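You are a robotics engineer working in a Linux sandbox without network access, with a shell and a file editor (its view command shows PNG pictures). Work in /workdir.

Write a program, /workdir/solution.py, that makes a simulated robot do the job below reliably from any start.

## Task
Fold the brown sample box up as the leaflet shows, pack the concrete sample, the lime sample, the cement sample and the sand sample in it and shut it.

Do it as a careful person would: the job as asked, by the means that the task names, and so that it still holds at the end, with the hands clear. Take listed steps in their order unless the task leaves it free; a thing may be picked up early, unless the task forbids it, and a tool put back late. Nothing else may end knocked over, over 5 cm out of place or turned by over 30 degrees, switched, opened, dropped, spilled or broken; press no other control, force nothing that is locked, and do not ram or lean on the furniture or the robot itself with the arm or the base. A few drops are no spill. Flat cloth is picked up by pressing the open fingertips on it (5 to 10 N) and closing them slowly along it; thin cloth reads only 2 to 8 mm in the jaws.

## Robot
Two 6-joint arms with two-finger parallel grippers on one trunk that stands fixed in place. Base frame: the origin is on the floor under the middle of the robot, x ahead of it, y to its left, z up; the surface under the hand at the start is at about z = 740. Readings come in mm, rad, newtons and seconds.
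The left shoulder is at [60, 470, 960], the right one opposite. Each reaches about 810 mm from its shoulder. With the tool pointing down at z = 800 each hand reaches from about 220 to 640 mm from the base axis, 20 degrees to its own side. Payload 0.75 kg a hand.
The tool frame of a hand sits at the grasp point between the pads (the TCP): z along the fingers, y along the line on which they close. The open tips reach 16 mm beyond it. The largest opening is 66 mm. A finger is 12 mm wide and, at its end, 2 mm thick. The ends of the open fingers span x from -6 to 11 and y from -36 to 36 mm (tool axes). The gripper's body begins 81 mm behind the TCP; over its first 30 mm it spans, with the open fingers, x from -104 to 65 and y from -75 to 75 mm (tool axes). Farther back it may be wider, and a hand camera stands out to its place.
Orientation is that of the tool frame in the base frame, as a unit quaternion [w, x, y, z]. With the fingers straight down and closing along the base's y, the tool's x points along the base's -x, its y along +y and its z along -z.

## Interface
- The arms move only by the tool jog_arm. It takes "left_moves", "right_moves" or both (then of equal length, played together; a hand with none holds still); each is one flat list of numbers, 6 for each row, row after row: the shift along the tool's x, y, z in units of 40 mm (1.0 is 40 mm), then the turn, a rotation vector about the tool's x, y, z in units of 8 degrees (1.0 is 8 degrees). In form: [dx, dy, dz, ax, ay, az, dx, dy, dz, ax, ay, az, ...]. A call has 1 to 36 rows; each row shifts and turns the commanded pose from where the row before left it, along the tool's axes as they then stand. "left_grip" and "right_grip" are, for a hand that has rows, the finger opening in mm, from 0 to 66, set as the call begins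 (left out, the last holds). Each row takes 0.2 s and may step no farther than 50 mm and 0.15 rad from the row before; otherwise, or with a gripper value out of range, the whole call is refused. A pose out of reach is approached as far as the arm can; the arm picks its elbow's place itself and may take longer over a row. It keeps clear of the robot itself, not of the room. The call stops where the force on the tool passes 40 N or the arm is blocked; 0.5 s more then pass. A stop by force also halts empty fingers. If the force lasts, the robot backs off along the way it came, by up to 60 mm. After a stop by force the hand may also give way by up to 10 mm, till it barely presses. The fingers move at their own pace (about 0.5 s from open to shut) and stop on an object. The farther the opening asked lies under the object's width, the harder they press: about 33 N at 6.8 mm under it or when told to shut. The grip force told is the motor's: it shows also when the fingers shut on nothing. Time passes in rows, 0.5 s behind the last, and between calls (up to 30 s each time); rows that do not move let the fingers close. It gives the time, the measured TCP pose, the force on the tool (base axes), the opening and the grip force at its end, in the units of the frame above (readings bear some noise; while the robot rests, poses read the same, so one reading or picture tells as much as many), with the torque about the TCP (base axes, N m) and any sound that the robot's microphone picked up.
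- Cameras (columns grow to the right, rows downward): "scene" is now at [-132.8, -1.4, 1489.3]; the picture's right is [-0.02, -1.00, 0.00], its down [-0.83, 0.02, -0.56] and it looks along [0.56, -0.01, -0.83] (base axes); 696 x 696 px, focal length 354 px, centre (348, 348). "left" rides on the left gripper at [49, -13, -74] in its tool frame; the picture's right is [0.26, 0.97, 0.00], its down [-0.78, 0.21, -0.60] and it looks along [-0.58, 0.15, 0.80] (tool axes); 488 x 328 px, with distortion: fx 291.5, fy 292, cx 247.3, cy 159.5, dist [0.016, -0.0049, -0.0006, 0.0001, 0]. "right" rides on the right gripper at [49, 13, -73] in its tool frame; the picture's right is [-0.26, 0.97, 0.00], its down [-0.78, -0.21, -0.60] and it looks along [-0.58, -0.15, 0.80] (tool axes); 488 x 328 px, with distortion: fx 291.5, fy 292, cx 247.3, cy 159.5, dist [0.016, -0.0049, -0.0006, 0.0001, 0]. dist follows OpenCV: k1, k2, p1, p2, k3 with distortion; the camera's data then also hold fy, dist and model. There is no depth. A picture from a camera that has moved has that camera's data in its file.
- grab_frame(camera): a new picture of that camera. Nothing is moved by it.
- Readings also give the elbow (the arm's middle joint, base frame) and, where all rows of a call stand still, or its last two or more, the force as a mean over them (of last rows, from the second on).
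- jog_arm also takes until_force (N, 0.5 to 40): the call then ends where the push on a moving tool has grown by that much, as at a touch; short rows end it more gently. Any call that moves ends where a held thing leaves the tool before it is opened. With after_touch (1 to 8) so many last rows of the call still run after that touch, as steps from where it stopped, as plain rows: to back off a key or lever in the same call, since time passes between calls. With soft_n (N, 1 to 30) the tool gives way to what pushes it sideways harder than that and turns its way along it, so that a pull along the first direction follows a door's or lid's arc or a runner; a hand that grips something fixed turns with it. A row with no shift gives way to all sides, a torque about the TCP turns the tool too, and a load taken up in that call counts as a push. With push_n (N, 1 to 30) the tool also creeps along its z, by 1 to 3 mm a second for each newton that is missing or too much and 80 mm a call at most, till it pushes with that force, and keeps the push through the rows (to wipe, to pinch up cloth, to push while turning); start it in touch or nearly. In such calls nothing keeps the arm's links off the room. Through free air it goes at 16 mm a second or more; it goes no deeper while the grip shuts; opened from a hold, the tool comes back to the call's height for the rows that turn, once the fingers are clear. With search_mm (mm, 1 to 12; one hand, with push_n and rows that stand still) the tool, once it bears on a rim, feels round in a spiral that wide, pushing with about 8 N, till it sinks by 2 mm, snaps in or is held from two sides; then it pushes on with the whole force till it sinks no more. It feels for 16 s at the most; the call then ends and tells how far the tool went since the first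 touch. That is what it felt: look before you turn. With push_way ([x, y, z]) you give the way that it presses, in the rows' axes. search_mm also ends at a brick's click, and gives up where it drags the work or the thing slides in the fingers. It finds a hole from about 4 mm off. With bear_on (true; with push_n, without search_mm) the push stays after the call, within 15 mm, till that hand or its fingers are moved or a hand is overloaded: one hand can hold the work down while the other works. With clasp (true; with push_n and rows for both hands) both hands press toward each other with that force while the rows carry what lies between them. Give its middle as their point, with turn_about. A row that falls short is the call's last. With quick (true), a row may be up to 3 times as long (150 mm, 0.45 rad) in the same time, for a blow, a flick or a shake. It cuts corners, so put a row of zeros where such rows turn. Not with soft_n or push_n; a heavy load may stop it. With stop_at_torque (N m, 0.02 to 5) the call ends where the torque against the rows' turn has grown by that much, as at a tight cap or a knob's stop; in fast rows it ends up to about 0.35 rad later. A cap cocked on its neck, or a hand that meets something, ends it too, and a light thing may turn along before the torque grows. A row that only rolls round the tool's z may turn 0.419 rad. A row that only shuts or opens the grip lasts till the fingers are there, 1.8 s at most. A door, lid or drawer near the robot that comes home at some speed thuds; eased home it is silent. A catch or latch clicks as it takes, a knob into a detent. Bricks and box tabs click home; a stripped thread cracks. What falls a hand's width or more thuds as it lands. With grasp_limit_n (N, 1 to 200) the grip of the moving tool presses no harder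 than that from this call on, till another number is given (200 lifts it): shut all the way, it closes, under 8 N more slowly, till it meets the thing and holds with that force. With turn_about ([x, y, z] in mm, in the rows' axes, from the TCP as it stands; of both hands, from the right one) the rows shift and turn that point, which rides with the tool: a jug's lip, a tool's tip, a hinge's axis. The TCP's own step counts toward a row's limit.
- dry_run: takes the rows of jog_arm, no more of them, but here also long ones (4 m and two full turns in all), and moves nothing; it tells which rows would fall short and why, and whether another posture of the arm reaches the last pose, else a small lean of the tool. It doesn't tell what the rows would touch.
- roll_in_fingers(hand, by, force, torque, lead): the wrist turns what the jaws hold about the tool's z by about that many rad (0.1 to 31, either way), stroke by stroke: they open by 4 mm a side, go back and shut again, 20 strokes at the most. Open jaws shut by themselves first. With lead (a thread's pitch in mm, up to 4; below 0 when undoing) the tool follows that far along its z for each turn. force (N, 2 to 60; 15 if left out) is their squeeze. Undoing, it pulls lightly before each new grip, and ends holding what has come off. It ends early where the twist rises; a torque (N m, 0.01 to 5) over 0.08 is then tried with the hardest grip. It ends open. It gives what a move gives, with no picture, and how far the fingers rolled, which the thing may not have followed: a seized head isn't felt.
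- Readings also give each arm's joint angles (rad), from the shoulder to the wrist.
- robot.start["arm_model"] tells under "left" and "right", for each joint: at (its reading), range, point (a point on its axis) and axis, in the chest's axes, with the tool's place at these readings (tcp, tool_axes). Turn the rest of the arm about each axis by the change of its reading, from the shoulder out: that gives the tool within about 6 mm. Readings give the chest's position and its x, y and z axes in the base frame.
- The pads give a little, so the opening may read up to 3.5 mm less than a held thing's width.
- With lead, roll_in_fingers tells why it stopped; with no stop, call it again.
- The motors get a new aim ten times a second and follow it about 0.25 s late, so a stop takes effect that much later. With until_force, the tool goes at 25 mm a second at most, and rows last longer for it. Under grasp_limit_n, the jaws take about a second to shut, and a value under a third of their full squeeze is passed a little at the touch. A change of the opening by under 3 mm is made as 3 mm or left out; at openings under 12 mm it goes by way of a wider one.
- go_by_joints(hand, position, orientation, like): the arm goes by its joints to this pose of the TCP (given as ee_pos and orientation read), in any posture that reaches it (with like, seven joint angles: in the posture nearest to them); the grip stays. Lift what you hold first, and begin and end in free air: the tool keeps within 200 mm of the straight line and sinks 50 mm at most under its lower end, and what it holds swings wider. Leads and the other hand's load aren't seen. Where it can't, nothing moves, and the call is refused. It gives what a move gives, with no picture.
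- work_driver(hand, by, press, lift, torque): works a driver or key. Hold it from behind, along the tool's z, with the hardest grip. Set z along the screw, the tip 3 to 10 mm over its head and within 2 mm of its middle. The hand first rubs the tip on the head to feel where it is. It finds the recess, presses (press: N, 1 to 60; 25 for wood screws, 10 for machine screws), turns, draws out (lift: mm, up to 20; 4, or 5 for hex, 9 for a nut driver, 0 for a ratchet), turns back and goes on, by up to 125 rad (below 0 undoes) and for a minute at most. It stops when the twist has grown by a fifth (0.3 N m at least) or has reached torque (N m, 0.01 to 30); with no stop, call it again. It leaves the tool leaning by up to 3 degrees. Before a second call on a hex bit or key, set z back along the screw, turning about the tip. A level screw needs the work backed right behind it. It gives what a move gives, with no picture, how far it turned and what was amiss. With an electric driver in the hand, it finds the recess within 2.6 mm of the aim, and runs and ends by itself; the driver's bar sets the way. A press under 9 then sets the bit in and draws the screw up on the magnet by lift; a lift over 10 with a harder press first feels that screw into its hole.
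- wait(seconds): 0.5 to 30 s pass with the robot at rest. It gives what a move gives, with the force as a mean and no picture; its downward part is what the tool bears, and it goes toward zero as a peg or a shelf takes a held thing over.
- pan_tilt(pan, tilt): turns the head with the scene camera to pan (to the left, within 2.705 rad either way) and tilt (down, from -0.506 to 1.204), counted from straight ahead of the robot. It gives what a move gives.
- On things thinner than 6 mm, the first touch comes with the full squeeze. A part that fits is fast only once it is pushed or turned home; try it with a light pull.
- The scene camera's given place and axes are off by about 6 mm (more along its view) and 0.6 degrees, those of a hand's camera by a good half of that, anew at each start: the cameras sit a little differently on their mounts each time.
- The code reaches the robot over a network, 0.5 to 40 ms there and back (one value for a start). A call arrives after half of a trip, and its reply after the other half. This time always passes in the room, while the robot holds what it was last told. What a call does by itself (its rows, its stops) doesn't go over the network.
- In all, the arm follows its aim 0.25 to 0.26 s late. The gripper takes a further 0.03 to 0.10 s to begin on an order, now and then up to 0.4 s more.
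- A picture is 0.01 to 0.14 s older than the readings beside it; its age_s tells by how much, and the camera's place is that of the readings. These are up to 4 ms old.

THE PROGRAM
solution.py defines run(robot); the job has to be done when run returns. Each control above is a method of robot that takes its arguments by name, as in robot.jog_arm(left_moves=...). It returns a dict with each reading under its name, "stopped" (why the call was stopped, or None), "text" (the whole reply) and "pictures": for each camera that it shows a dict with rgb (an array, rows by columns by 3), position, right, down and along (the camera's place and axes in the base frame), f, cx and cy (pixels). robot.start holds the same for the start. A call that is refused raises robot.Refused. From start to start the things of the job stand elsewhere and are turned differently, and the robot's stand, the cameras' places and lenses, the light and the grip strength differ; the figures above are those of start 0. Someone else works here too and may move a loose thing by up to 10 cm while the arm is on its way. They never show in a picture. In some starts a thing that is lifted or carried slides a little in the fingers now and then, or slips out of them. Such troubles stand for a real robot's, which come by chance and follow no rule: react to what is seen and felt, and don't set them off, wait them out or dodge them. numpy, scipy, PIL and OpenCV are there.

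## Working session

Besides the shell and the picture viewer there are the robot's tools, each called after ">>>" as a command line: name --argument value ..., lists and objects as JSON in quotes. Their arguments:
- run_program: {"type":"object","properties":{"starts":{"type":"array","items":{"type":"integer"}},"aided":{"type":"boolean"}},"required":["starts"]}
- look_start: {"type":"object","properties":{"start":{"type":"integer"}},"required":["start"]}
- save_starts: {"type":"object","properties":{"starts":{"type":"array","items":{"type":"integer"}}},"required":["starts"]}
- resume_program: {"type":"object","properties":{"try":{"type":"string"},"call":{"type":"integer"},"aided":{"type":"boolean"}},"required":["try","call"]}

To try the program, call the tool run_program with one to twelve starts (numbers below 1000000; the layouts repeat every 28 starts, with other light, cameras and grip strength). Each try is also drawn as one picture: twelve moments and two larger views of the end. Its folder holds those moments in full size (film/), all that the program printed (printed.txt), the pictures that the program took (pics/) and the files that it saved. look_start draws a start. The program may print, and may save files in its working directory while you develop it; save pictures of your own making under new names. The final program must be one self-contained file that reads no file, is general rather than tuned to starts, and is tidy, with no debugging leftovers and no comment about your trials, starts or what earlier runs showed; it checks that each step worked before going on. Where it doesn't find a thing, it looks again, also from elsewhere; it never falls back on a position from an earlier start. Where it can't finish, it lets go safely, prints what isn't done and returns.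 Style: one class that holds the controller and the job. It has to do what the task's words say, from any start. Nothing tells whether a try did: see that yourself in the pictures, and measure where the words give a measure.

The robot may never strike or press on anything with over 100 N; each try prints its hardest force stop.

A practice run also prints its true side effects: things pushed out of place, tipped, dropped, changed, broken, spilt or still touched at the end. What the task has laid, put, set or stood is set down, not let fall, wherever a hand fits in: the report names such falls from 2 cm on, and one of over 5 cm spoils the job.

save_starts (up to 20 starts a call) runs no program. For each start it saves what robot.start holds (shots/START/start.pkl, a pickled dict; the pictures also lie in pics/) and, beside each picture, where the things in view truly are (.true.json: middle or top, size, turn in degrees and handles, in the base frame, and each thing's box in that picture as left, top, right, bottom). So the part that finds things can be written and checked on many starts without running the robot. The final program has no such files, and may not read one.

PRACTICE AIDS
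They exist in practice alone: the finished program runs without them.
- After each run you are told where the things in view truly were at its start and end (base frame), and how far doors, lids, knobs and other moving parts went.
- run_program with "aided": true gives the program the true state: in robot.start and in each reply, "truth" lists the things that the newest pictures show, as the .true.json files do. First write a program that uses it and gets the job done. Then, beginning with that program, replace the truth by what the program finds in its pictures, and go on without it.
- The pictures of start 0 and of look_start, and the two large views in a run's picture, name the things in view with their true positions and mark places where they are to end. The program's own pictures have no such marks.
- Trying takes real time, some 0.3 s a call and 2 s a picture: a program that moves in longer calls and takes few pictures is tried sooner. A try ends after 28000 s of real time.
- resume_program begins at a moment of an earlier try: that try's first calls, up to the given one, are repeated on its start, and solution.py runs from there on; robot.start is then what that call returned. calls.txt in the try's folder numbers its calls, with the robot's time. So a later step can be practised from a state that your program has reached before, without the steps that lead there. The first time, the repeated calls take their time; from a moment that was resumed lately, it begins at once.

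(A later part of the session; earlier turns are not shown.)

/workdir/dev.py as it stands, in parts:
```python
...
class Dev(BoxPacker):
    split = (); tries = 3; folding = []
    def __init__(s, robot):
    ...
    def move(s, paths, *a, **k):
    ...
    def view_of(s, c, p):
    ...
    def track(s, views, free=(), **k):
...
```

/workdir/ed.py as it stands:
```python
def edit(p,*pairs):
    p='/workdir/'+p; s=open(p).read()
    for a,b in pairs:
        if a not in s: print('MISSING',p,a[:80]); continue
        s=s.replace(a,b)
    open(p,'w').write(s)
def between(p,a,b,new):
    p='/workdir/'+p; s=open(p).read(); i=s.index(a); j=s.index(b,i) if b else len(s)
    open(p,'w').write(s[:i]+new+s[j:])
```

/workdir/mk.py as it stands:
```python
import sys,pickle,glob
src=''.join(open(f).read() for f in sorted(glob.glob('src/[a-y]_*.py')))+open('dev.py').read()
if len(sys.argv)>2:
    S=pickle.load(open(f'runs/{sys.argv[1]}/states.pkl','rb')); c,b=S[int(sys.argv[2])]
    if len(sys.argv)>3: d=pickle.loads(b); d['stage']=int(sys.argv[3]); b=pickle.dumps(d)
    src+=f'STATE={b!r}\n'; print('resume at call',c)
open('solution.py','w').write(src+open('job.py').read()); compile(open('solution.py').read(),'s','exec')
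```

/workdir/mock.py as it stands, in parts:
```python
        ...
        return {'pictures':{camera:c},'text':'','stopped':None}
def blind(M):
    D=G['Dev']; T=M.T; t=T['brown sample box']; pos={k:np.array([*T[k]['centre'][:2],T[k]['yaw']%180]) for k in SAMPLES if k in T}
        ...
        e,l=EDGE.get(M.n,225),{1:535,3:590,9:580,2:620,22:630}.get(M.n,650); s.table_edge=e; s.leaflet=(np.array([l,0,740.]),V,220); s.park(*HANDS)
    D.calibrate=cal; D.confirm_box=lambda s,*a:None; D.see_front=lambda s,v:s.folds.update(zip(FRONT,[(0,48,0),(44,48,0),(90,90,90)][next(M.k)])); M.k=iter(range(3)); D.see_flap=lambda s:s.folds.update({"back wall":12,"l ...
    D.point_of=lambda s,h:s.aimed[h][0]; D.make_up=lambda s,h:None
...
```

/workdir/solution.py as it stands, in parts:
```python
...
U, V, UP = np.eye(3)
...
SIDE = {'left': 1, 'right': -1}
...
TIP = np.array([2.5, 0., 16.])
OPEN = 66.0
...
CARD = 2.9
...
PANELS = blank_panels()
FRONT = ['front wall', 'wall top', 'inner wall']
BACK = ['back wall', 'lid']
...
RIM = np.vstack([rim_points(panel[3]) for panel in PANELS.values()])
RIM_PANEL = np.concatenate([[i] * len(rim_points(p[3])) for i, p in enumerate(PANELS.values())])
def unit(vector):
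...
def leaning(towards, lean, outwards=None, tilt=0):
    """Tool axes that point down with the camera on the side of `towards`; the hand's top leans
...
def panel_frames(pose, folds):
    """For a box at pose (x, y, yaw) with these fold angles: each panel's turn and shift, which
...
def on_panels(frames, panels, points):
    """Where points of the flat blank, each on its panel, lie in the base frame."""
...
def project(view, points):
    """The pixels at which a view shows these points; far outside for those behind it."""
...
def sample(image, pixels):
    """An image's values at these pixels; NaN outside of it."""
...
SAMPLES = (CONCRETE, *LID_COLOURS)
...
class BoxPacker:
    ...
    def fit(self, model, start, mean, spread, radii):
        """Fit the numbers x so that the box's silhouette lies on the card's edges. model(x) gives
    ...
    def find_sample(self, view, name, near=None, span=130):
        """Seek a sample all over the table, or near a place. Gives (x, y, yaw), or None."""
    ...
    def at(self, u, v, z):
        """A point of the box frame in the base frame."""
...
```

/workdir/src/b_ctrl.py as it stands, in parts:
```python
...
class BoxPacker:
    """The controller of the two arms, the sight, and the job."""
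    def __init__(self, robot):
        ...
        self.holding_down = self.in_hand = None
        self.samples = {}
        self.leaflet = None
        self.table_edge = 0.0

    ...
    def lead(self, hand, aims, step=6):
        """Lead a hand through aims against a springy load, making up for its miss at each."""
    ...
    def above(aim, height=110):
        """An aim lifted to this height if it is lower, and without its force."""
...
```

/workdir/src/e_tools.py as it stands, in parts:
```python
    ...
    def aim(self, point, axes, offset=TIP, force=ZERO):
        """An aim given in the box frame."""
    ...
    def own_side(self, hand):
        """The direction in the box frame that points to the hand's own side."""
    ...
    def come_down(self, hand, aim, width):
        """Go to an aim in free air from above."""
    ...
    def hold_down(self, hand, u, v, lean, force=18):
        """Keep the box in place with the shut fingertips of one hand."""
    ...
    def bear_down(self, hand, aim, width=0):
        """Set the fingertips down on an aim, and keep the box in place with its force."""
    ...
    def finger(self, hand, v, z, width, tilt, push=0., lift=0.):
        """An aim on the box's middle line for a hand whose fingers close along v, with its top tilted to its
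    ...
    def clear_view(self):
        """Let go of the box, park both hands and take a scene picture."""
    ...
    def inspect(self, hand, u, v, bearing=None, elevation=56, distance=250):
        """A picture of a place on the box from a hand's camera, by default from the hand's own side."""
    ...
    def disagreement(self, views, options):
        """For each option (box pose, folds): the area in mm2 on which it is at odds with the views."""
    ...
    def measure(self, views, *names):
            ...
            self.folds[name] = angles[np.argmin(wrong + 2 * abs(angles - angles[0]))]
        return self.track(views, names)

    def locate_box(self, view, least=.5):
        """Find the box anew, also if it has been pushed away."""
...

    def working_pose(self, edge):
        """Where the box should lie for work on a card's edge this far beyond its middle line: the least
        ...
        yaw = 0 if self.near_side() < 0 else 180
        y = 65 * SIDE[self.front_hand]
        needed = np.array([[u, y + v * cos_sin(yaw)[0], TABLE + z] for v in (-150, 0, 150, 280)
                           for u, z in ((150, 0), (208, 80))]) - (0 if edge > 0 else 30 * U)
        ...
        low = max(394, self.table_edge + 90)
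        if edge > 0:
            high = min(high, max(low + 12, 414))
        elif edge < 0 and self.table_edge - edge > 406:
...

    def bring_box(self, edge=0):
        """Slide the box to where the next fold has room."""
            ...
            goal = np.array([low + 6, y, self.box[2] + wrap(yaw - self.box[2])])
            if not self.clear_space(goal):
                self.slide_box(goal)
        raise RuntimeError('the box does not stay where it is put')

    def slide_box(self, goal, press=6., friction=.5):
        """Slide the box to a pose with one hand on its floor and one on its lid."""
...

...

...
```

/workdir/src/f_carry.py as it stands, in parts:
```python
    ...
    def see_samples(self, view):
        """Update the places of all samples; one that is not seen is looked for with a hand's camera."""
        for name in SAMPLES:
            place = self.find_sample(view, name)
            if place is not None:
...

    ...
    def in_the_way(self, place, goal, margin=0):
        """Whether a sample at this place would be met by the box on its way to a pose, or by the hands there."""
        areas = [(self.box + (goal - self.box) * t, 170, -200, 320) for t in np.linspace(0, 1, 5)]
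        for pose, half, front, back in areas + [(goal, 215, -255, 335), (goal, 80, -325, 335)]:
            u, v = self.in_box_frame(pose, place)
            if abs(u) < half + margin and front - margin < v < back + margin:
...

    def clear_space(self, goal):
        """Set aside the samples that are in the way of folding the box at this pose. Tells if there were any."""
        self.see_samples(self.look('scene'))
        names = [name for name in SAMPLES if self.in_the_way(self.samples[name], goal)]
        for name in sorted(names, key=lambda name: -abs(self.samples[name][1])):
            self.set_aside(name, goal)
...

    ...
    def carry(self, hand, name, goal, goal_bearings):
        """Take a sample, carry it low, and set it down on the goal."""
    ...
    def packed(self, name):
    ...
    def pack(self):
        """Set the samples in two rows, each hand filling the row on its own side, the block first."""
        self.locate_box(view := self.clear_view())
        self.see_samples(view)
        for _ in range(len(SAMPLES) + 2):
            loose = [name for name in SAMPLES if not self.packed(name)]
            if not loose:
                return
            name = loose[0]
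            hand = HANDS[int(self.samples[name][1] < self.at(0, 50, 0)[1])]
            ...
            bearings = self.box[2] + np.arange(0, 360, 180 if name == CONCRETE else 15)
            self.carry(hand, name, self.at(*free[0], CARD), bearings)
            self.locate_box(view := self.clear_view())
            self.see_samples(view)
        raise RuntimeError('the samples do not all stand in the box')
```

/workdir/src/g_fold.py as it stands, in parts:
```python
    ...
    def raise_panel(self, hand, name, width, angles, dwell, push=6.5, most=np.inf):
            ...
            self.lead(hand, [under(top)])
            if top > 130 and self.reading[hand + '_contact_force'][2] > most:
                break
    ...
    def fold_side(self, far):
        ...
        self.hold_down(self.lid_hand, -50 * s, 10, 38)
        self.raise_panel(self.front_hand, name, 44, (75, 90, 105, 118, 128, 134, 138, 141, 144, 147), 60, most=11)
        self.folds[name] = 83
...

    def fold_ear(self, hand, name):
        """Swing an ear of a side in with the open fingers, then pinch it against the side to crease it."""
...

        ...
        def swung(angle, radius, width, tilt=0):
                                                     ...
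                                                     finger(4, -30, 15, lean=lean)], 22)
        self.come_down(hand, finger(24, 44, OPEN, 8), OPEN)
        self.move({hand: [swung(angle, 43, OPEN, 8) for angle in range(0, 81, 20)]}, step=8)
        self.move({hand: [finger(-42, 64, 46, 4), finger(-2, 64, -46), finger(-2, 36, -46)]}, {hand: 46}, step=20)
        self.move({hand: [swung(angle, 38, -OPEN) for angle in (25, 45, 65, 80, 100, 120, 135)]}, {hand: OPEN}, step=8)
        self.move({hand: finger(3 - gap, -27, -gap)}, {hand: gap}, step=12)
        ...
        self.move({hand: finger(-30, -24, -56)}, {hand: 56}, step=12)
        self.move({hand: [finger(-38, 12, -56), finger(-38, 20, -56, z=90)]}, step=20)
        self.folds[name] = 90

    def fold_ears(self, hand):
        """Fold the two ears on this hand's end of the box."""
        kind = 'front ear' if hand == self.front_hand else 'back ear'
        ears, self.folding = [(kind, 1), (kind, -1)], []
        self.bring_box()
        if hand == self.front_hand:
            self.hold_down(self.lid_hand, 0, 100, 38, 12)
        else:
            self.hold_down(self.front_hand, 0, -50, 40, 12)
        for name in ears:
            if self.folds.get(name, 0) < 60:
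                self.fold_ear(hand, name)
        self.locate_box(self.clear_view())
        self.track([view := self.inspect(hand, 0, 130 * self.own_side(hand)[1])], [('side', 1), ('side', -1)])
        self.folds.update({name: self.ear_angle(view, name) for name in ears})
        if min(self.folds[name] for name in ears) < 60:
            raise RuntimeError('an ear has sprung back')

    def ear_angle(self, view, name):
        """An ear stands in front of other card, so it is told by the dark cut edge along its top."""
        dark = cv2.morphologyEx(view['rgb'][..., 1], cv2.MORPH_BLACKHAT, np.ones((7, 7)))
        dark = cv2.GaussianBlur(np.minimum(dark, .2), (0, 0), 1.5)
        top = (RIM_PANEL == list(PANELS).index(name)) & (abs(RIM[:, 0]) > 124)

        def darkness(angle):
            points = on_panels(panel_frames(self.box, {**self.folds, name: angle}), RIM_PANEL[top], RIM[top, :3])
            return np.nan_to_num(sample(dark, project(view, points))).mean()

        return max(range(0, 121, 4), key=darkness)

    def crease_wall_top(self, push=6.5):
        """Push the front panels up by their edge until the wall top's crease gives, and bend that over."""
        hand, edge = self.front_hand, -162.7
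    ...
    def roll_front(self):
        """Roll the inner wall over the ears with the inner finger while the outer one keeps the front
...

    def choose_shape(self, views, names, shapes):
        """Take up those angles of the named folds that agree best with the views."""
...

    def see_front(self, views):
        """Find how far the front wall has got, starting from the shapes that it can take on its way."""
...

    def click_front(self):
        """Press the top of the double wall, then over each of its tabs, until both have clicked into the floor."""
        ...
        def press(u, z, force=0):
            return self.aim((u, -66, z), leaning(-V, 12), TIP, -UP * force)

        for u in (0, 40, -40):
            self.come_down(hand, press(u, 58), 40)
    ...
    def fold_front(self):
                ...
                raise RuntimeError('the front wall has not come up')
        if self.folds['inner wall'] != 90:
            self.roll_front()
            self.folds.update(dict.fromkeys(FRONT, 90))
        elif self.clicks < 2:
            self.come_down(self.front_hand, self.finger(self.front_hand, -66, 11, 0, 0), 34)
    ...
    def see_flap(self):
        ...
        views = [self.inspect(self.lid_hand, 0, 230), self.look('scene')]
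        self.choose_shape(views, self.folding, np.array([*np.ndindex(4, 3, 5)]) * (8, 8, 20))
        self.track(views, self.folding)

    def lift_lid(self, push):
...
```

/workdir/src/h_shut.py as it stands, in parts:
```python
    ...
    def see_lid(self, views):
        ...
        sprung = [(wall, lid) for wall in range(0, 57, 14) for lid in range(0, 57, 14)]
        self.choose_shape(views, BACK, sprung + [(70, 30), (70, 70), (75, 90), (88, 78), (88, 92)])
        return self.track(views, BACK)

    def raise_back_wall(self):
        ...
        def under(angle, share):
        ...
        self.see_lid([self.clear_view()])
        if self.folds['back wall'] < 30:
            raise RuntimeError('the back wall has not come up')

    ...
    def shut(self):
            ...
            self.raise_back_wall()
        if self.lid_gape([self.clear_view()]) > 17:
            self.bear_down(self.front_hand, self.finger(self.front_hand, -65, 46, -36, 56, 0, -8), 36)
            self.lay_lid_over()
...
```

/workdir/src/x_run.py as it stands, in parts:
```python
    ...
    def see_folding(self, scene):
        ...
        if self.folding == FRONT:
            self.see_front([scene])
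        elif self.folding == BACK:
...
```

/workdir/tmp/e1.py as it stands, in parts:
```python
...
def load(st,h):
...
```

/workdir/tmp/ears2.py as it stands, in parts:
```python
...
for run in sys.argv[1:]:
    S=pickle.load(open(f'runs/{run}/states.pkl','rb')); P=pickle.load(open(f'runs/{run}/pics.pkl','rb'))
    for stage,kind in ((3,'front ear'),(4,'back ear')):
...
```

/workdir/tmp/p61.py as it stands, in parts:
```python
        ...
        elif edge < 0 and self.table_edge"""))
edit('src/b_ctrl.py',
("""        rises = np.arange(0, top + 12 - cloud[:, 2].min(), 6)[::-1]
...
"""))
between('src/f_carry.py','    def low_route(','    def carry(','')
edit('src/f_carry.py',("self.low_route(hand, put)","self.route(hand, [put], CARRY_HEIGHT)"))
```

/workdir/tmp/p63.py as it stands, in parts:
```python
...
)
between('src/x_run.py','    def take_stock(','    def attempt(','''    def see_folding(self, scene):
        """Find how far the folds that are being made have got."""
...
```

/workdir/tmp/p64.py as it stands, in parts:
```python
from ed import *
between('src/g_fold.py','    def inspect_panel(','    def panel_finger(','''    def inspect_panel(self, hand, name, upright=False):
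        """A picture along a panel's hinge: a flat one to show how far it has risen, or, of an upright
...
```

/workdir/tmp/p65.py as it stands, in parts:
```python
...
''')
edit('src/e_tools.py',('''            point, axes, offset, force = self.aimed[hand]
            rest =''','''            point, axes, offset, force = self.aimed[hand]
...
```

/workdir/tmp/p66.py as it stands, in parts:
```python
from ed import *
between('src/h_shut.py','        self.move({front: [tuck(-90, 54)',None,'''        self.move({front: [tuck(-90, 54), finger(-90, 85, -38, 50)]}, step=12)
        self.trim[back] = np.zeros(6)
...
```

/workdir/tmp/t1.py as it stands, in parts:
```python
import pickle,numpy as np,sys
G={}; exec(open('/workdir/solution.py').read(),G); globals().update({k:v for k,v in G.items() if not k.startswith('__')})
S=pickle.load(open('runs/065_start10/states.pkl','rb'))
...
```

```bash
cd /workdir && cat > tmp/p67.py <<'EOF'
from ed import *
# 1: stop by the force along the panel's normal
edit('src/g_fold.py',
("            if top > 130 and self.reading[hand + '_contact_force'][2] > most:",
 "            if top > 130 and -unit(under(top)[3]) @ self.reading[hand + '_contact_force'] > most:"),
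("(75, 90, 105, 118, 128, 134, 138, 141, 144, 147), 60, most=11)", "(75, 90, 105, 118, 128, 134, 137, 140, 143, 146), 60, most=9)"),
("""        self.come_down(hand, finger(24, 44, OPEN, 8), OPEN)
        self.move({hand: [swung(angle, 43, OPEN, 8) for angle in range(0, 81, 20)]}, step=8)
        self.move({hand: [finger(-42, 64, 46, 4), finger(-2, 64, -46), finger(-2, 36, -46)]}, {hand: 46}, step=20)
""",
"""        if self.folds[name] < 32:
            back = max(-self.folds[name], 0)
            self.come_down(hand, finger(24 + .7 * back, 44 - .3 * back, OPEN, 8), OPEN)
            self.move({hand: [swung(angle, 43, OPEN, 8) for angle in range(-20 * int(back / 20), 81, 20)]}, step=8)
            self.move({hand: [finger(-42, 64, 46, 4), finger(-2, 64, -46), finger(-2, 36, -46)]}, {hand: 46}, step=20)
        else:
            self.come_down(hand, finger(4, 36, -46), 46)
"""),
("""        self.move({hand: [finger(-38, 12, -56), finger(-38, 20, -56, z=90)]}, step=20)
        self.folds[name] = 90
""","""        self.move({hand: [finger(-38, 12, -56), finger(-38, 20, -56, z=90)]}, step=20)
        self.folds[name] = 85
"""))
# 2: one picture for each ear
between('src/g_fold.py',"    def fold_ears(self, hand):","    def crease_wall_top",'''    def fold_ears(self, hand):
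        """Fold the two ears on this hand's end of the box."""
        self.folding = []
        self.bring_box()
        if hand == self.front_hand:
            self.hold_down(self.lid_hand, 0, 100, 38, 12)
        else:
            self.hold_down(self.front_hand, 0, -50, 40, 12)
        for s in (1, -1):
            name, tries = ('front ear' if hand == self.front_hand else 'back ear', s), 3
            while self.see_ear(hand, name) < 60:
                if not tries:
                    raise RuntimeError('an ear has sprung back')
                self.fold_ear(hand, name)
                tries -= 1

    def see_ear(self, hand, name):
        """Find an ear's angle. It stands in front of other card, so it is told by its dark cut edge."""
        view = self.inspect(hand, 70 * name[1], 95 * self.own_side(hand)[1])
        self.track([view], [('side', name[1])])
        dark = cv2.morphologyEx(view['rgb'][..., 1], cv2.MORPH_BLACKHAT, np.ones((7, 7)))
        dark = cv2.GaussianBlur(np.minimum(dark, .2), (0, 0), 1.5)
        top = (RIM_PANEL == list(PANELS).index(name)) & (abs(RIM[:, 0]) > 124)

        def darkness(angle):
            points = on_panels(panel_frames(self.box, {**self.folds, name: angle}), RIM_PANEL[top], RIM[top, :3])
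            return np.nan_to_num(sample(dark, project(view, points))).mean()

        self.folds[name] = max(range(-60, 121, 4), key=darkness)
        return self.folds[name]

''')
# 3: follow up the best few shapes
between('src/g_fold.py',"    def choose_shape(","    def click_front",'''    def choose_shape(self, views, names, shapes, free=None):
        """Find the angles of the named folds, starting from those shapes that agree best with the views.
        free(folds) names the angles that may differ from a shape. Returns how well the views confirm it."""
        options, fits = [(self.box, self.folds | dict(zip(names, angles))) for angles in shapes], []
        for i in self.disagreement(views, options).argsort()[:3]:
            self.box, self.folds = options[i]
            share = self.track(views, free(self.folds) if free else names)
            fits.append((self.box, self.folds, share))
        self.box, self.folds, share = fits[self.disagreement(views, [fit[:2] for fit in fits]).argmin()]
        return share

    def see_front(self, views):
        """Find how far the front wall has got, starting from the shapes that it can take on its way."""
        shapes = ((0, 0, 0), (0, 25, 0), (0, 48, 0), (25, 0, 0), (25, 48, 0), (44, 0, 0), (44, 48, 0),
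                  (50, 48, 28), (50, 52, 60), (90, 90, 90))
        self.choose_shape(views, FRONT, shapes, lambda folds: {0: FRONT[:2], 90: []}.get(folds['inner wall'], FRONT))

''')
edit('src/g_fold.py',
("""        self.choose_shape(views, self.folding, np.array([*np.ndindex(4, 3, 5)]) * (8, 8, 20))
        self.track(views, self.folding)
""","""        self.choose_shape(views, self.folding, np.array([*np.ndindex(4, 3, 5)]) * (8, 8, 20))
"""),
# 6
("            return self.aim((u, -66, z), leaning(-V, 12), TIP, -UP * force)\n\n",
 "            return self.aim((u, -65, z), leaning(-V, -4), TIP, -UP * force)\n\n        self.locate_box(self.clear_view())\n"))
edit('src/h_shut.py',
("""        self.choose_shape(views, BACK, sprung + [(70, 30), (70, 70), (75, 90), (88, 78), (88, 92)])
        return self.track(views, BACK)
""","""        return self.choose_shape(views, BACK, sprung + [(70, 30), (70, 70), (75, 90), (88, 78), (88, 92)])
"""))
# 4, 5: drag by the double wall
edit('src/e_tools.py',
("        y = 65 * SIDE[self.front_hand]\n","        y = (10 if self.back_is_up() else 65) * SIDE[self.front_hand]\n"),
("""    def working_pose(self, edge):""","""    def back_is_up(self):
        return self.folds.get('back wall', 0) > 25

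    def working_pose(self, edge):"""),
("""        if edge > 0:
            high = min(high, max(low + 12, 414))""","""        if edge > 0 or self.back_is_up():
            high = min(high, max(low + 12, 414))"""),
("""            if not self.clear_space(goal):
                self.slide_box(goal)
""","""            if not self.clear_space(goal):
                (self.drag_box if self.folds.get('inner wall') == 90 else self.slide_box)(goal)
"""),
("""    def slide_box(self, goal""",'''    def drag_box(self, goal):
        """Take the box by its double front wall, and draw it to a pose."""
        def pinch(pose):
            self.box = pose
            return self.finger(hand, -67.5, 26, 0, 8)

        hand, start = self.front_hand, self.box
        self.come_down(hand, pinch(start), 28)
        self.move({hand: pinch(start)}, {hand: 0}, rows=6, grasp_limit_n=15)
        self.move({hand: [pinch(start + (goal - start) * t) for t in np.linspace(0, 1, 6)]}, step=10)
        self.lead(hand, [pinch(goal)] * 2)
        self.move({hand: pinch(goal)}, {hand: 0}, rows=4, grasp_limit_n=4)
        self.move({hand: pinch(goal)}, {hand: 28}, rows=3, grasp_limit_n=200)
        self.move({hand: self.above(pinch(goal), 80)}, step=15)

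    def slide_box(self, goal'''))
edit('src/f_carry.py',
("""        areas = [(self.box + (goal - self.box) * t, 170, -200, 320) for t in np.linspace(0, 1, 5)]
        for pose, half, front, back in areas + [(goal, 215, -255, 335), (goal, 80, -325, 335)]:
""","""        poses = [self.box + (goal - self.box) * t for t in np.linspace(0, 1, 5)]
        areas = [(pose, 170, -200, 320) for pose in poses] + [(goal, 215, -255, 335), (goal, 80, -325, 335)]
        if self.back_is_up():
            areas = [(pose, 140, -125, 170) for pose in poses]
        for pose, half, front, back in areas:
"""),
("""        names = [name for name in SAMPLES if self.in_the_way(self.samples[name], goal)]
""","""        names = [name for name in self.to_pack if self.in_the_way(self.samples[name], goal) and not self.packed(name)]
"""),
("""        for name in SAMPLES:
            place = self.find_sample(view, name)""","""        for name in self.to_pack:
            place = self.find_sample(view, name)"""),
("""        self.locate_box(view := self.clear_view())
        self.see_samples(view)
        for _ in range(len(SAMPLES) + 2):
            loose = [name for name in SAMPLES if not self.packed(name)]
            if not loose:
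                return
""","""        for _ in range(len(SAMPLES) + 3):
            self.bring_box()
            loose = [name for name in SAMPLES if not self.packed(name)]
            if not loose:
                self.to_pack = ()
                return
"""),
("""            self.carry(hand, name, self.at(*free[0], CARD), bearings)
            self.locate_box(view := self.clear_view())
            self.see_samples(view)
""","""            self.carry(hand, name, self.at(*free[0], CARD), bearings)
"""))
edit('src/b_ctrl.py',("        self.samples = {}\n","        self.samples, self.to_pack = {}, SAMPLES\n"))
edit('src/h_shut.py',
("""        if self.lid_gape([self.clear_view()]) > 17:
            self.bear_down(""","""        if (gape := self.lid_gape([self.clear_view()])) > 17:
            if gape > 70:
                self.bring_box()
            self.bear_down("""))
edit('dev.py',("    split = (); tries = 3; folding = []","    split = (); tries = 3; folding = []; to_pack = SAMPLES"))
EOF
PYTHONPATH=. python3 tmp/p67.py && python3 mk.py && cat > tmp/t2.py <<'EOF'
"""offline: see_front / see_lid / see_flap on saved pictures"""
import pickle,cv2,numpy as np,sys,time
G={}; exec(open('/workdir/solution.py').read(),G); globals().update({k:v for k,v in G.items() if not k.startswith('__')})
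for run in sys.argv[1:]:
    S=pickle.load(open(f'runs/{run}/states.pkl','rb')); P=pickle.load(open(f'runs/{run}/pics.pkl','rb'))
    for stage,names,fn in ((5,FRONT,'see_front'),(9,BACK,'see_lid'),(10,BACK,'see_lid'),(11,BACK,'see_lid')):
        if stage not in S: continue
        s=BoxPacker.__new__(BoxPacker); s.__dict__.update(pickle.loads(S[stage][1])); last=None; o=[]
        for c,p,r,n,box,folds,T in [p for p in P if S[stage][0]<p[3]<=S.get(stage+1,[9999])[0] and p[0]=='scene']:
            t=[round(T[x]['now']) for x in names]
            if last and max(abs(np.subtract(t,last)))<6: continue
            last=t
            s.reading=r; s.box=box; s.folds=dict(folds); v=s.view_of(c,p); t0=time.time(); getattr(s,fn)([v]); A=[round(s.folds[x]) for x in names]
            o.append(f'{n}:{A}{"!!" if max(abs(np.subtract(A,t)))>8 else ""}{t}')
        print(run,stage,*o)
EOF
python3 tmp/t2.py 065_start{0,5,7,10,13,21} | sed 's/, /,/g'
```

```text
065_start0 5 315:[4,-2,0][0,0,0] 337:[4,43,0][0,45,1] 349:[23,43,0][20,46,1] 361:[41,44,0][40,46,1] 404:[90,90,90]!![89,81,98]
065_start0 9 540:[6,3][0,8] 550:[2,-2][-1,1] 576:[43,7][39,12]
065_start0 10 577:[40,11][39,12]
065_start0 11 662:[46,4][39,12] 681:[88,71][91,68] 691:[87,81][91,84] 706:[88,92][87,95]
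065_start5 5 432:[6,1,0][0,0,0] 454:[5,36,0]!![1,47,1] 466:[26,46,0][28,47,1] 478:[37,47,0][39,47,1] 523:[84,55,34]!![89,80,99]
065_start5 9 671:[2,7][0,9] 694:[38,11][36,16]
065_start5 10 695:[38,11][36,16]
065_start5 11 785:[37,11][35,16] 803:[88,72][91,69] 813:[85,86][91,86] 828:[84,92][91,95]
065_start7 5 294:[4,-2,0][0,0,0] 316:[4,41,0][0,44,1] 328:[25,44,0][25,44,1] 340:[40,33,14]!![40,45,1] 386:[90,90,90]!![89,81,98]
065_start7 9 522:[1,9][0,10] 532:[2,-1][-3,2] 558:[35,19][39,14]
065_start7 10 559:[35,19][39,14]
065_start7 11 644:[42,11][39,14] 663:[89,70][91,68] 673:[87,92][91,93]
065_start10 5 311:[2,-1,0][0,0,0] 333:[7,46,0][0,50,1] 345:[34,46,0][32,50,1] 357:[90,90,90]!![40,50,1] 417:[90,90,90]!![89,80,98]
065_start10 9 568:[-1,11][0,9] 591:[32,23][37,16]
065_start10 10 592:[33,22][37,16]
065_start13 5 261:[2,0,0][0,0,0] 283:[7,40,0][0,45,1] 295:[29,45,0][30,45,1] 307:[39,35,15]!![40,45,1] 353:[90,90,90]!![89,81,98]
065_start13 9 511:[1,5][0,6] 534:[31,20]!![37,11] 546:[1,42]!![16,7] 563:[-1,3][0,0]
065_start21 5 332:[1,0,0][0,0,0] 354:[2,48,0][0,48,1] 366:[29,49,0][30,48,1] 378:[38,38,19]!![41,48,1] 422:[90,90,90]!![89,81,98]
065_start21 9 571:[2,8][0,10] 594:[34,18][36,15]
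065_start21 10 595:[34,17][36,15]
065_start21 11 681:[34,17][36,15] 700:[89,68][91,64] 710:[87,89][91,96]
```

```bash
cd /workdir && cat > tmp/p68.py <<'EOF'
from ed import *
between('src/g_fold.py',"    def see_front(","    def click_front",'''    def see_front(self, views):
        """Find how far the front wall has got, starting from the shapes that it can take on its way."""
        shapes = [(0, 0), (0, 25), (0, 48), (25, 0), (25, 48), (44, 0), (44, 48)]
        if 'inner wall' in self.folds:
            shapes = [(44, 48, 0), (50, 48, 28), (50, 52, 60), (75, 60, 60), (90, 90, 90)]
        names = FRONT[:len(shapes[0])]
        self.choose_shape(views, names, shapes, lambda folds: [] if folds.get('inner wall') == 90 else names)

''')
edit('src/g_fold.py',
("""        if self.folds['inner wall'] != 90:
            self.roll_front()
            self.folds.update(dict.fromkeys(FRONT, 90))
""","""        if self.folds.setdefault('inner wall', 0) != 90:
            self.roll_front()
            self.folds.update(dict.fromkeys(FRONT, 90))
"""))
edit('src/e_tools.py',("        return self.folds.get('back wall', 0) > 25\n","        return sum(self.folds.get(name, 0) for name in BACK) > 35\n"))
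edit('src/h_shut.py',("        if self.folds['back wall'] < 30:\n            raise","        if not self.back_is_up():\n            raise"),
("        if self.folds['back wall'] < 30:\n            self.raise_back_wall()","        if not self.back_is_up():\n            self.raise_back_wall()"))
edit('src/x_run.py',("            self.see_front([scene])","            self.see_front([scene, self.inspect(self.front_hand, 0, -100)])"))
EOF
PYTHONPATH=. python3 tmp/p68.py && python3 mk.py && python3 tmp/t2.py 065_start{0,5,7,10,13,21} | sed 's/, /,/g' | grep " 5 " | head -0; sed -i 's/A=\[round(s.folds\[x\]) for x in names\]/A=[round(s.folds.get(x,0)) for x in names]/; s/s.folds=dict(folds);/s.folds={k:v for k,v in folds.items() if k!="inner wall" or v>60};/' tmp/t2.py;  python3 tmp/t2.py 065_start{0,5,7,10,13,21} | sed 's/, /,/g' | grep "^[^ ]* 5 "
```

```text
065_start0 5 315:[4,-2,0][0,0,0] 337:[4,43,0][0,45,1] 349:[23,43,0][20,46,1] 361:[41,44,0][40,46,1] 404:[88,60,60]!![89,81,98]
065_start5 5 432:[6,1,0][0,0,0] 454:[5,36,0]!![1,47,1] 466:[26,46,0][28,47,1] 478:[37,47,0][39,47,1] 523:[85,60,60]!![89,80,99]
065_start7 5 294:[4,-2,0][0,0,0] 316:[4,41,0][0,44,1] 328:[25,44,0][25,44,1] 340:[37,47,0][40,45,1] 386:[90,90,90]!![89,81,98]
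065_start10 5 311:[2,-1,0][0,0,0] 333:[7,46,0][0,50,1] 345:[34,46,0][32,50,1] 357:[41,47,0][40,50,1] 417:[90,90,90]!![89,80,98]
065_start13 5 261:[2,0,0][0,0,0] 283:[7,40,0][0,45,1] 295:[29,45,0][30,45,1] 307:[40,46,0][40,45,1] 353:[90,90,90]!![89,81,98]
065_start21 5 332:[1,0,0][0,0,0] 354:[2,48,0][0,48,1] 366:[29,49,0][30,48,1] 378:[42,47,0][41,48,1] 422:[90,90,90]!![89,81,98]Traceback (most recent call last):
  File "/workdir/tmp/t2.py", line 13, in <module>
    s.reading=r; s.box=box; s.folds=dict(folds); v=s.view_of(c,p); t0=time.time(); getattr(s,fn)([v]); A=[round(s.folds[x]) for x in names]
                                                                                                                ~~~~~~~^^^
KeyError: 'inner wall'
```

```bash
cd /workdir && cat > tmp/p69.py <<'EOF'
from ed import *
between('src/g_fold.py',"    def see_front(","    def click_front",'''    def see_front(self, views):
        """Find how far the front wall has got. It stays upright only once the inner wall is rolled in."""
        if 'inner wall' not in self.folds:
            self.choose_shape(views, FRONT[:2], ((0, 0), (0, 25), (0, 48), (25, 0), (25, 48), (44, 0), (44, 48)))
            return
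        self.choose_shape(views, FRONT, ((44, 48, 0), (50, 48, 28), (50, 52, 60), (90, 90, 90)))
        if self.folds['front wall'] > 72:
            self.folds.update(dict.fromkeys(FRONT, 90))
            self.track(views)

''')
edit('src/g_fold.py',
("    def choose_shape(self, views, names, shapes, free=None):","    def choose_shape(self, views, names, shapes):"),
("        free(folds) names the angles that may differ from a shape. Returns how well the views confirm it.","        Returns how well the views confirm them."),
("self.track(views, free(self.folds) if free else names)","self.track(views, names)"))
EOF
PYTHONPATH=. python3 tmp/p69.py && python3 mk.py && python3 tmp/t2.py 065_start{0,5,7,10,13,21} | sed 's/, /,/g' | grep "^[^ ]* 5 " | awk '{print $1,$NF}'
sed -i 's/D.see_lid=lambda s,v:s.folds.update({.lid.:s.folds.get(.lid.,0),.back wall.:max(s.folds.get(.back wall.,0),12)})/D.see_lid=see_lid/; s/D.ear_angle=lambda s,\*a:88/D.see_ear=lambda s,h,n:(s.inspect(h,70*n[1],95*s.own_side(h)[1]),s.folds.setdefault(n,-10))[1]/' mock.py
python3 - <<'EOF'
s=open('/workdir/mock.py').read()
s=s.replace("def blind(M):","def see_lid(s,v):\n    s.folds.update({'lid':s.folds.get('lid',0),'back wall':max(s.folds.get('back wall',0),12)}); return 1\ndef blind(M):")
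s=s.replace("s.folds.update(zip(FRONT,[(0,48,0),(44,48,0),(90,90,90)][next(M.k)]))","s.folds.update(zip(FRONT,[(0,48),(44,48),(90,90,90)][next(M.k)]))")
open('/workdir/mock.py','w').write(s)
EOF
time N=1 python3 mock.py 0 10 13
```

```text
065_start0 404:[90,90,90]!![89,81,98]
065_start5 523:[90,90,90]!![89,80,99]
065_start7 386:[90,90,90]!![89,81,98]
065_start10 417:[90,90,90]!![89,80,98]
065_start13 353:[90,90,90]!![89,81,98]
065_start21 422:[90,90,90]!![89,81,98]
0 t=1118 {'1travel q4': '1.34/1.6', '2travel q4': '0.73/1.8', '4travel q4': '0.86/-1.7', '5travel q4': '0.86/-1.7', '8travel q4': '0.82/-1.7', '11settle q4': '0.79/1.6', '11bear_down q4': '0.79/1.7', '11tuck_flap q4': '0.86/1.7', '11travel q4': '1.30/-1.8'} === stage 12 after call 551
10 t=1144 {'2travel q4': '0.76/-1.7', '3travel q4': '0.75/-1.7', '4travel q4': '0.88/1.7', '6swing_edge hands': 9, '6travel hands': 9, '7travel q4': '0.82/1.7', '11settle q4': '0.79/-1.6', '11bear_down q4': '0.79/-1.7', '11tuck_flap q4': '0.86/-1.7', '11travel q4': '1.30/1.8'} === stage 12 after call 556
13 t=1057 {'1travel q4': '1.34/-1.6', '2travel q4': '0.77/-1.6', '3travel q4': '0.76/-1.6', '4travel q4': '0.87/1.7', '6swing_edge hands': 9, '6travel hands': 9, '7travel q4': '0.83/1.7', '11bear_down q4': '0.80/-1.6', '11tuck_flap q4': '0.91/-1.7', '11travel q4': '1.30/1.8'} === stage 12 after call 496
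real	0m34.660s
user	0m34.503s
sys	0m0.080s
```

>>> run_program --starts '[1,2,4,10,13,23]' --aided true

```text
start 1: the program ran to its end; ended at 1413 s after 800 calls; force stops 2, the hardest at 40 N; side effects: none; picture: runs/066_start1/film.png
truly, at the start (base frame, mm): brown sample box middle [339.0, 13.0, 741.0], turned -172.0 degrees; concrete sample middle [426.0, -399.0, 754.0], turned -64.0 degrees; brown sample box inside top [339.0, 11.0, 743.0], turned -172.0 degrees; lime sample middle [482.0, 200.0, 756.0], turned 79.0 degrees; cement sample middle [499.0, -310.0, 756.0], turned 121.0 degrees; sand sample middle [489.0, 318.0, 756.0], turned -123.0 degrees; brown sample box front wall middle [326.0, 105.0, 741.0], turned to -0.0 degrees (shut 90.0, open 0.0); brown sample box wall top middle [322.0, 130.0, 741.0], turned to -0.0 degrees (shut 90.0, open 0.0); brown sample box inner wall middle [319.0, 154.0, 741.0], turned to 0.0 degrees (shut 90.0, open 0.0); brown sample box left front ear middle [437.0, 123.0, 741.0], turned to -0.0 degrees (shut 90.0, open 0.0); brown sample box right front ear middle [214.0, 92.0, 741.0], turned to -0.0 degrees (shut 90.0, open 0.0); brown sample box left side middle [451.0, 29.0, 741.0], turned to 0.0 degrees (shut 90.0, open 0.0); brown sample box right side middle [227.0, -3.0, 741.0], turned to 0.0 degrees (shut 90.0, open 0.0); brown sample box right back ear middle [240.0, -95.0, 741.0], turned to 0.0 degrees (shut 90.0, open 0.0); brown sample box right lid wing middle [262.0, -184.0, 741.0], turned to 0.0 degrees (shut 90.0, open 0.0); brown sample box back wall middle [352.0, -79.0, 741.0], turned to -0.0 degrees (shut 90.0, open 0.0)
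truly, at the end (base frame, mm): brown sample box inside top [388.0, -13.0, 743.0], turned -177.0 degrees; sand sample middle [425.0, 14.0, 759.0], turned 168.0 degrees
truly, parts that move: brown sample box front wall turns from 90 (shut) to 0 (open) degrees: -0 at the start, -0.4 to 91.6 on the way, 89.3 at the end; brown sample box wall top turns from 90 (shut) to 0 (open) degrees: -0 at the start, -0 to 97.4 on the way, 90 at the end; brown sample box inner wall turns from 90 (shut) to 0 (open) degrees: 0 at the start, 0 to 105.6 on the way, 89 at the end; brown sample box left front ear turns from 90 (shut) to 0 (open) degrees: -0 at the start, -17.7 to 149.2 on the way, 89.5 at the end; brown sample box right front ear turns from 90 (shut) to 0 (open) degrees: -0 at the start, -11.3 to 151 on the way, 89.5 at the end; brown sample box left side turns from 90 (shut) to 0 (open) degrees: 0 at the start, 0 to 142.2 on the way, 89.7 at the end; brown sample box right side turns from 90 (shut) to 0 (open) degrees: 0 at the start, 0 to 139.8 on the way, 89.7 at the end; brown sample box right back ear turns from 90 (shut) to 0 (open) degrees: 0 at the start, -11.3 to 161.3 on the way, 89.1 at the end

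start 2: the program ran to its end; ended at 1514 s after 817 calls; force stops 0; side effects: none; picture: runs/066_start2/film.png
truly, at the start (base frame, mm): brown sample box middle [463.0, -75.0, 741.0], turned 40.0 degrees; concrete sample middle [290.0, -285.0, 754.0], turned 81.0 degrees; brown sample box inside top [462.0, -73.0, 743.0], turned 40.0 degrees; lime sample middle [488.0, 213.0, 756.0], turned -27.0 degrees; cement sample middle [479.0, -320.0, 756.0], turned 76.0 degrees; sand sample middle [658.0, 345.0, 756.0], turned 80.0 degrees; brown sample box left side middle [376.0, -148.0, 741.0], turned to 0.0 degrees (shut 90.0, open 0.0); brown sample box left back ear middle [317.0, -77.0, 741.0], turned to 0.0 degrees (shut 90.0, open 0.0); brown sample box left front ear middle [438.0, -220.0, 741.0], turned to -0.0 degrees (shut 90.0, open 0.0); brown sample box left lid wing middle [265.0, -1.0, 741.0], turned to 0.0 degrees (shut 90.0, open 0.0); brown sample box back wall middle [403.0, -3.0, 741.0], turned to -0.0 degrees (shut 90.0, open 0.0); brown sample box lid flap middle [292.0, 128.0, 741.0], turned to 0.0 degrees (shut 90.0, open 0.0); brown sample box front wall middle [523.0, -146.0, 741.0], turned to -0.0 degrees (shut 90.0, open 0.0); brown sample box lid middle [346.0, 64.0, 741.0], turned to 0.0 degrees (shut 90.0, open 0.0); brown sample box wall top middle [539.0, -165.0, 741.0], turned to -0.0 degrees (shut 90.0, open 0.0); brown sample box inner wall middle [555.0, -184.0, 741.0], turned to 0.0 degrees (shut 90.0, open 0.0)
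truly, at the end (base frame, mm): brown sample box middle [410.0, -18.0, 741.0], turned -9.0 degrees
truly, parts that move: brown sample box left side turns from 90 (shut) to 0 (open) degrees: 0 at the start, 0 to 141.6 on the way, 89.6 at the end; brown sample box left back ear turns from 90 (shut) to 0 (open) degrees: 0 at the start, -15.7 to 157.7 on the way, 89.4 at the end; brown sample box left front ear turns from 90 (shut) to 0 (open) degrees: -0 at the start, -15.8 to 151.1 on the way, 89.5 at the end; brown sample box left lid wing turns from 90 (shut) to 0 (open) degrees: 0 at the start, 0 to 172 on the way, 98.4 at the end; brown sample box back wall turns from 90 (shut) to 0 (open) degrees: -0 at the start, -1.5 to 90.6 on the way, 85.6 at the end; brown sample box lid flap turns from 90 (shut) to 0 (open) degrees: 0 at the start, 0 to 110.9 on the way, 87.5 at the end; brown sample box front wall turns from 90 (shut) to 0 (open) degrees: -0 at the start, -0.4 to 91.4 on the way, 89.3 at the end; brown sample box lid turns from 90 (shut) to 0 (open) degrees: 0 at the start, -0.4 to 80.4 on the way, 80.1 at the end

start 4: the program ran to its end; ended at 1343 s after 744 calls; force stops 0; side effects: none; picture: runs/066_start4/film.png
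truly, at the start (base frame, mm): brown sample box middle [364.0, 51.0, 741.0], turned -173.0 degrees; concrete sample middle [325.0, -304.0, 754.0], turned 103.0 degrees; brown sample box inside top [365.0, 49.0, 743.0], turned -173.0 degrees; lime sample middle [300.0, 296.0, 756.0], turned -30.0 degrees; cement sample middle [280.0, -420.0, 756.0], turned 143.0 degrees; sand sample middle [547.0, 325.0, 756.0], turned -169.0 degrees; brown sample box wall top middle [349.0, 168.0, 741.0], turned to -0.0 degrees (shut 90.0, open 0.0); brown sample box front wall middle [352.0, 143.0, 741.0], turned to -0.0 degrees (shut 90.0, open 0.0); brown sample box inner wall middle [346.0, 192.0, 741.0], turned to 0.0 degrees (shut 90.0, open 0.0); brown sample box left front ear middle [464.0, 160.0, 741.0], turned to -0.0 degrees (shut 90.0, open 0.0); brown sample box lid flap middle [399.0, -212.0, 741.0], turned to 0.0 degrees (shut 90.0, open 0.0); brown sample box lid middle [388.0, -129.0, 741.0], turned to 0.0 degrees (shut 90.0, open 0.0); brown sample box left side middle [477.0, 65.0, 741.0], turned to 0.0 degrees (shut 90.0, open 0.0); brown sample box right lid wing middle [286.0, -145.0, 741.0], turned to 0.0 degrees (shut 90.0, open 0.0); brown sample box right front ear middle [240.0, 131.0, 741.0], turned to -0.0 degrees (shut 90.0, open 0.0); brown sample box left lid wing middle [491.0, -119.0, 741.0], turned to 0.0 degrees (shut 90.0, open 0.0)
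truly, at the end (base frame, mm): brown sample box inside top [400.0, -2.0, 743.0], turned -180.0 degrees; sand sample middle [439.0, 25.0, 759.0], turned 117.0 degrees
truly, parts that move: brown sample box wall top turns from 90 (shut) to 0 (open) degrees: -0 at the start, -0 to 98.2 on the way, 93.5 at the end; brown sample box front wall turns from 90 (shut) to 0 (open) degrees: -0 at the start, -0.4 to 91.4 on the way, 89.3 at the end; brown sample box inner wall turns from 90 (shut) to 0 (open) degrees: 0 at the start, 0 to 108.9 on the way, 85.5 at the end; brown sample box left front ear turns from 90 (shut) to 0 (open) degrees: -0 at the start, -24.9 to 147.1 on the way, 89.5 at the end; brown sample box lid flap turns from 90 (shut) to 0 (open) degrees: 0 at the start, 0 to 121.9 on the way, 84.1 at the end; brown sample box lid turns from 90 (shut) to 0 (open) degrees: 0 at the start, -0.3 to 95.5 on the way, 95.4 at the end; brown sample box left side turns from 90 (shut) to 0 (open) degrees: 0 at the start, 0 to 144.9 on the way, 89.7 at the end; brown sample box right lid wing turns from 90 (shut) to 0 (open) degrees: 0 at the start, 0 to 172 on the way, 99.5 at the end

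start 10: the program ran to its end; ended at 1351 s after 774 calls; force stops 2, the hardest at 47 N; side effects: none; picture: runs/066_start10/film.png
truly, at the start (base frame, mm): brown sample box middle [484.0, 172.0, 741.0], turned -180.0 degrees; concrete sample middle [530.0, -211.0, 754.0], turned 83.0 degrees; brown sample box inside top [484.0, 170.0, 743.0], turned -180.0 degrees; lime sample middle [413.0, 432.0, 756.0], turned 112.0 degrees; cement sample middle [611.0, -129.0, 756.0], turned 55.0 degrees; sand sample middle [585.0, 422.0, 756.0], turned -130.0 degrees; brown sample box right lid wing middle [382.0, -13.0, 741.0], turned to 0.0 degrees (shut 90.0, open 0.0); brown sample box lid flap middle [486.0, -93.0, 741.0], turned to 0.0 degrees (shut 90.0, open 0.0); brown sample box lid middle [485.0, -10.0, 741.0], turned to 0.0 degrees (shut 90.0, open 0.0); brown sample box right back ear middle [372.0, 78.0, 741.0], turned to 0.0 degrees (shut 90.0, open 0.0); brown sample box inner wall middle [483.0, 314.0, 741.0], turned to 0.0 degrees (shut 90.0, open 0.0); brown sample box wall top middle [483.0, 290.0, 741.0], turned to -0.0 degrees (shut 90.0, open 0.0); brown sample box front wall middle [483.0, 265.0, 741.0], turned to -0.0 degrees (shut 90.0, open 0.0); brown sample box right front ear middle [370.0, 266.0, 741.0], turned to -0.0 degrees (shut 90.0, open 0.0); brown sample box back wall middle [485.0, 78.0, 741.0], turned to -0.0 degrees (shut 90.0, open 0.0); brown sample box left front ear middle [596.0, 268.0, 741.0], turned to -0.0 degrees (shut 90.0, open 0.0)
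truly, at the end (base frame, mm): brown sample box middle [412.0, 36.0, 741.0], turned -177.0 degrees; concrete sample middle [376.0, 5.0, 757.0], turned 2.0 degrees; brown sample box inside top [412.0, 34.0, 743.0], turned -177.0 degrees; lime sample middle [371.0, 53.0, 759.0], turned 20.0 degrees; cement sample middle [452.0, 5.0, 759.0], turned 117.0 degrees; sand sample middle [449.0, 61.0, 759.0], turned 142.0 degrees
truly, parts that move: brown sample box right lid wing turns from 90 (shut) to 0 (open) degrees: 0 at the start, 0 to 172 on the way, 99.7 at the end; brown sample box lid flap turns from 90 (shut) to 0 (open) degrees: 0 at the start, 0 to 111 on the way, 63.5 at the end; brown sample box lid turns from 90 (shut) to 0 (open) degrees: 0 at the start, -0.3 to 82.8 on the way, 49.9 at the end; brown sample box right back ear turns from 90 (shut) to 0 (open) degrees: 0 at the start, -11.8 to 159.7 on the way, 88.9 at the end; brown sample box inner wall turns from 90 (shut) to 0 (open) degrees: 0 at the start, 0 to 110.2 on the way, 88.4 at the end; brown sample box wall top turns from 90 (shut) to 0 (open) degrees: -0 at the start, -0 to 98.3 on the way, 90.7 at the end; brown sample box front wall turns from 90 (shut) to 0 (open) degrees: -0 at the start, -0.3 to 91.5 on the way, 89.3 at the end; brown sample box right front ear turns from 90 (shut) to 0 (open) degrees: -0 at the start, -11.9 to 153.3 on the way, 89.5 at the end

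start 13: the program ran to its end; ended at 870 s after 399 calls; force stops 0; side effects: none; picture: runs/066_start13/film.png
truly, at the start (base frame, mm): brown sample box middle [459.0, 122.0, 741.0], turned -180.0 degrees; concrete sample middle [624.0, -381.0, 754.0], turned 55.0 degrees; brown sample box inside top [459.0, 120.0, 743.0], turned -180.0 degrees; lime sample middle [532.0, 450.0, 756.0], turned 155.0 degrees; cement sample middle [445.0, -344.0, 756.0], turned -9.0 degrees; sand sample middle [581.0, 326.0, 756.0], turned 11.0 degrees; brown sample box right lid wing middle [356.0, -62.0, 741.0], turned to 0.0 degrees (shut 90.0, open 0.0); brown sample box lid flap middle [459.0, -143.0, 741.0], turned to 0.0 degrees (shut 90.0, open 0.0); brown sample box lid middle [459.0, -59.0, 741.0], turned to 0.0 degrees (shut 90.0, open 0.0); brown sample box right back ear middle [346.0, 29.0, 741.0], turned to 0.0 degrees (shut 90.0, open 0.0); brown sample box right front ear middle [346.0, 217.0, 741.0], turned to -0.0 degrees (shut 90.0, open 0.0); brown sample box right side middle [346.0, 122.0, 741.0], turned to 0.0 degrees (shut 90.0, open 0.0); brown sample box front wall middle [459.0, 215.0, 741.0], turned to -0.0 degrees (shut 90.0, open 0.0); brown sample box wall top middle [459.0, 240.0, 741.0], turned to -0.0 degrees (shut 90.0, open 0.0); brown sample box back wall middle [459.0, 29.0, 741.0], turned to -0.0 degrees (shut 90.0, open 0.0); brown sample box inner wall middle [459.0, 265.0, 741.0], turned to 0.0 degrees (shut 90.0, open 0.0)
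truly, at the end (base frame, mm): brown sample box middle [411.0, 61.0, 742.0], turned -179.0 degrees; concrete sample middle [624.0, -381.0, 754.0], turned 55.0 degrees; brown sample box inside top [411.0, 59.0, 743.0], turned -179.0 degrees; lime sample middle [532.0, 450.0, 756.0], turned 155.0 degrees; cement sample middle [445.0, -344.0, 756.0], turned -9.0 degrees; sand sample middle [581.0, 326.0, 756.0], turned 11.0 degrees; brown sample box inner wall middle [409.0, 203.0, 742.0], turned to -0.0 degrees (shut 90.0, open 0.0); brown sample box lid flap middle [414.0, -204.0, 742.0], turned to 0.0 degrees (shut 90.0, open 0.0); brown sample box wall top middle [410.0, 179.0, 742.0], turned to -0.0 degrees (shut 90.0, open 0.0); brown sample box right front ear middle [342.0, 131.0, 767.0], turned to 83.7 degrees (shut 90.0, open 0.0); brown sample box front wall middle [410.0, 154.0, 742.0], turned to 0.1 degrees (shut 90.0, open 0.0)
truly, parts that move: brown sample box right lid wing turns from 90 (shut) to 0 (open) degrees: 0 at the start, 0 to 0.2 on the way, 0.1 at the end; brown sample box lid flap turns from 90 (shut) to 0 (open) degrees: 0 at the start, 0 to 0.1 on the way, 0 at the end; brown sample box lid turns from 90 (shut) to 0 (open) degrees: 0 at the start, -0.1 to 0.3 on the way, 0 at the end; brown sample box right back ear turns from 90 (shut) to 0 (open) degrees: 0 at the start, -8.7 to 160.6 on the way, 92.2 at the end; brown sample box right front ear turns from 90 (shut) to 0 (open) degrees: -0 at the start, -8.7 to 147.3 on the way, 83.7 at the end; brown sample box right side turns from 90 (shut) to 0 (open) degrees: 0 at the start, 0 to 138.5 on the way, 80.5 at the end; brown sample box front wall turns from 90 (shut) to 0 (open) degrees: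 -0 at the start, -0 to 0.3 on the way, 0.1 at the end; brown sample box wall top turns from 90 (shut) to 0 (open) degrees: -0 at the start, -0 to -0 on the way, -0 at the end

start 23: the program ran to its end; ended at 1334 s after 734 calls; force stops 0; side effects: none; picture: runs/066_start23/film.png
truly, at the start (base frame, mm): brown sample box middle [472.0, 155.0, 741.0], turned -178.0 degrees; concrete sample middle [392.0, -210.0, 754.0], turned 92.0 degrees; brown sample box inside top [472.0, 153.0, 743.0], turned -178.0 degrees; lime sample middle [337.0, 407.0, 756.0], turned -136.0 degrees; cement sample middle [638.0, -105.0, 756.0], turned -81.0 degrees; sand sample middle [481.0, 453.0, 756.0], turned -165.0 degrees; brown sample box right front ear middle [355.0, 246.0, 741.0], turned to -0.0 degrees (shut 90.0, open 0.0); brown sample box inner wall middle [466.0, 297.0, 741.0], turned to 0.0 degrees (shut 90.0, open 0.0); brown sample box wall top middle [467.0, 273.0, 741.0], turned to -0.0 degrees (shut 90.0, open 0.0); brown sample box front wall middle [468.0, 248.0, 741.0], turned to -0.0 degrees (shut 90.0, open 0.0); brown sample box right lid wing middle [377.0, -33.0, 741.0], turned to 0.0 degrees (shut 90.0, open 0.0); brown sample box right back ear middle [363.0, 58.0, 741.0], turned to 0.0 degrees (shut 90.0, open 0.0); brown sample box right side middle [359.0, 150.0, 741.0], turned to 0.0 degrees (shut 90.0, open 0.0); brown sample box lid middle [480.0, -26.0, 741.0], turned to 0.0 degrees (shut 90.0, open 0.0); brown sample box lid flap middle [483.0, -110.0, 741.0], turned to 0.0 degrees (shut 90.0, open 0.0); brown sample box left front ear middle [581.0, 255.0, 741.0], turned to -0.0 degrees (shut 90.0, open 0.0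)
truly, at the end (base frame, mm): brown sample box inside top [393.0, 6.0, 743.0], turned -179.0 degrees; sand sample middle [430.0, 32.0, 759.0], turned 105.0 degrees
truly, parts that move: brown sample box right front ear turns from 90 (shut) to 0 (open) degrees: -0 at the start, -12.3 to 151.8 on the way, 89.5 at the end; brown sample box inner wall turns from 90 (shut) to 0 (open) degrees: 0 at the start, 0 to 104.9 on the way, 88.4 at the end; brown sample box wall top turns from 90 (shut) to 0 (open) degrees: -0 at the start, -0 to 97.3 on the way, 90.7 at the end; brown sample box front wall turns from 90 (shut) to 0 (open) degrees: -0 at the start, -0.3 to 91.4 on the way, 89.3 at the end; brown sample box right lid wing turns from 90 (shut) to 0 (open) degrees: 0 at the start, 0 to 172 on the way, 99.3 at the end; brown sample box right back ear turns from 90 (shut) to 0 (open) degrees: 0 at the start, -12.3 to 162.9 on the way, 85.9 at the end; brown sample box right side turns from 90 (shut) to 0 (open) degrees: 0 at the start, 0 to 140.3 on the way, 89.6 at the end; brown sample box lid turns from 90 (shut) to 0 (open) degrees: 0 at the start, -0.4 to 94.6 on the way, 94.6 at the end
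```

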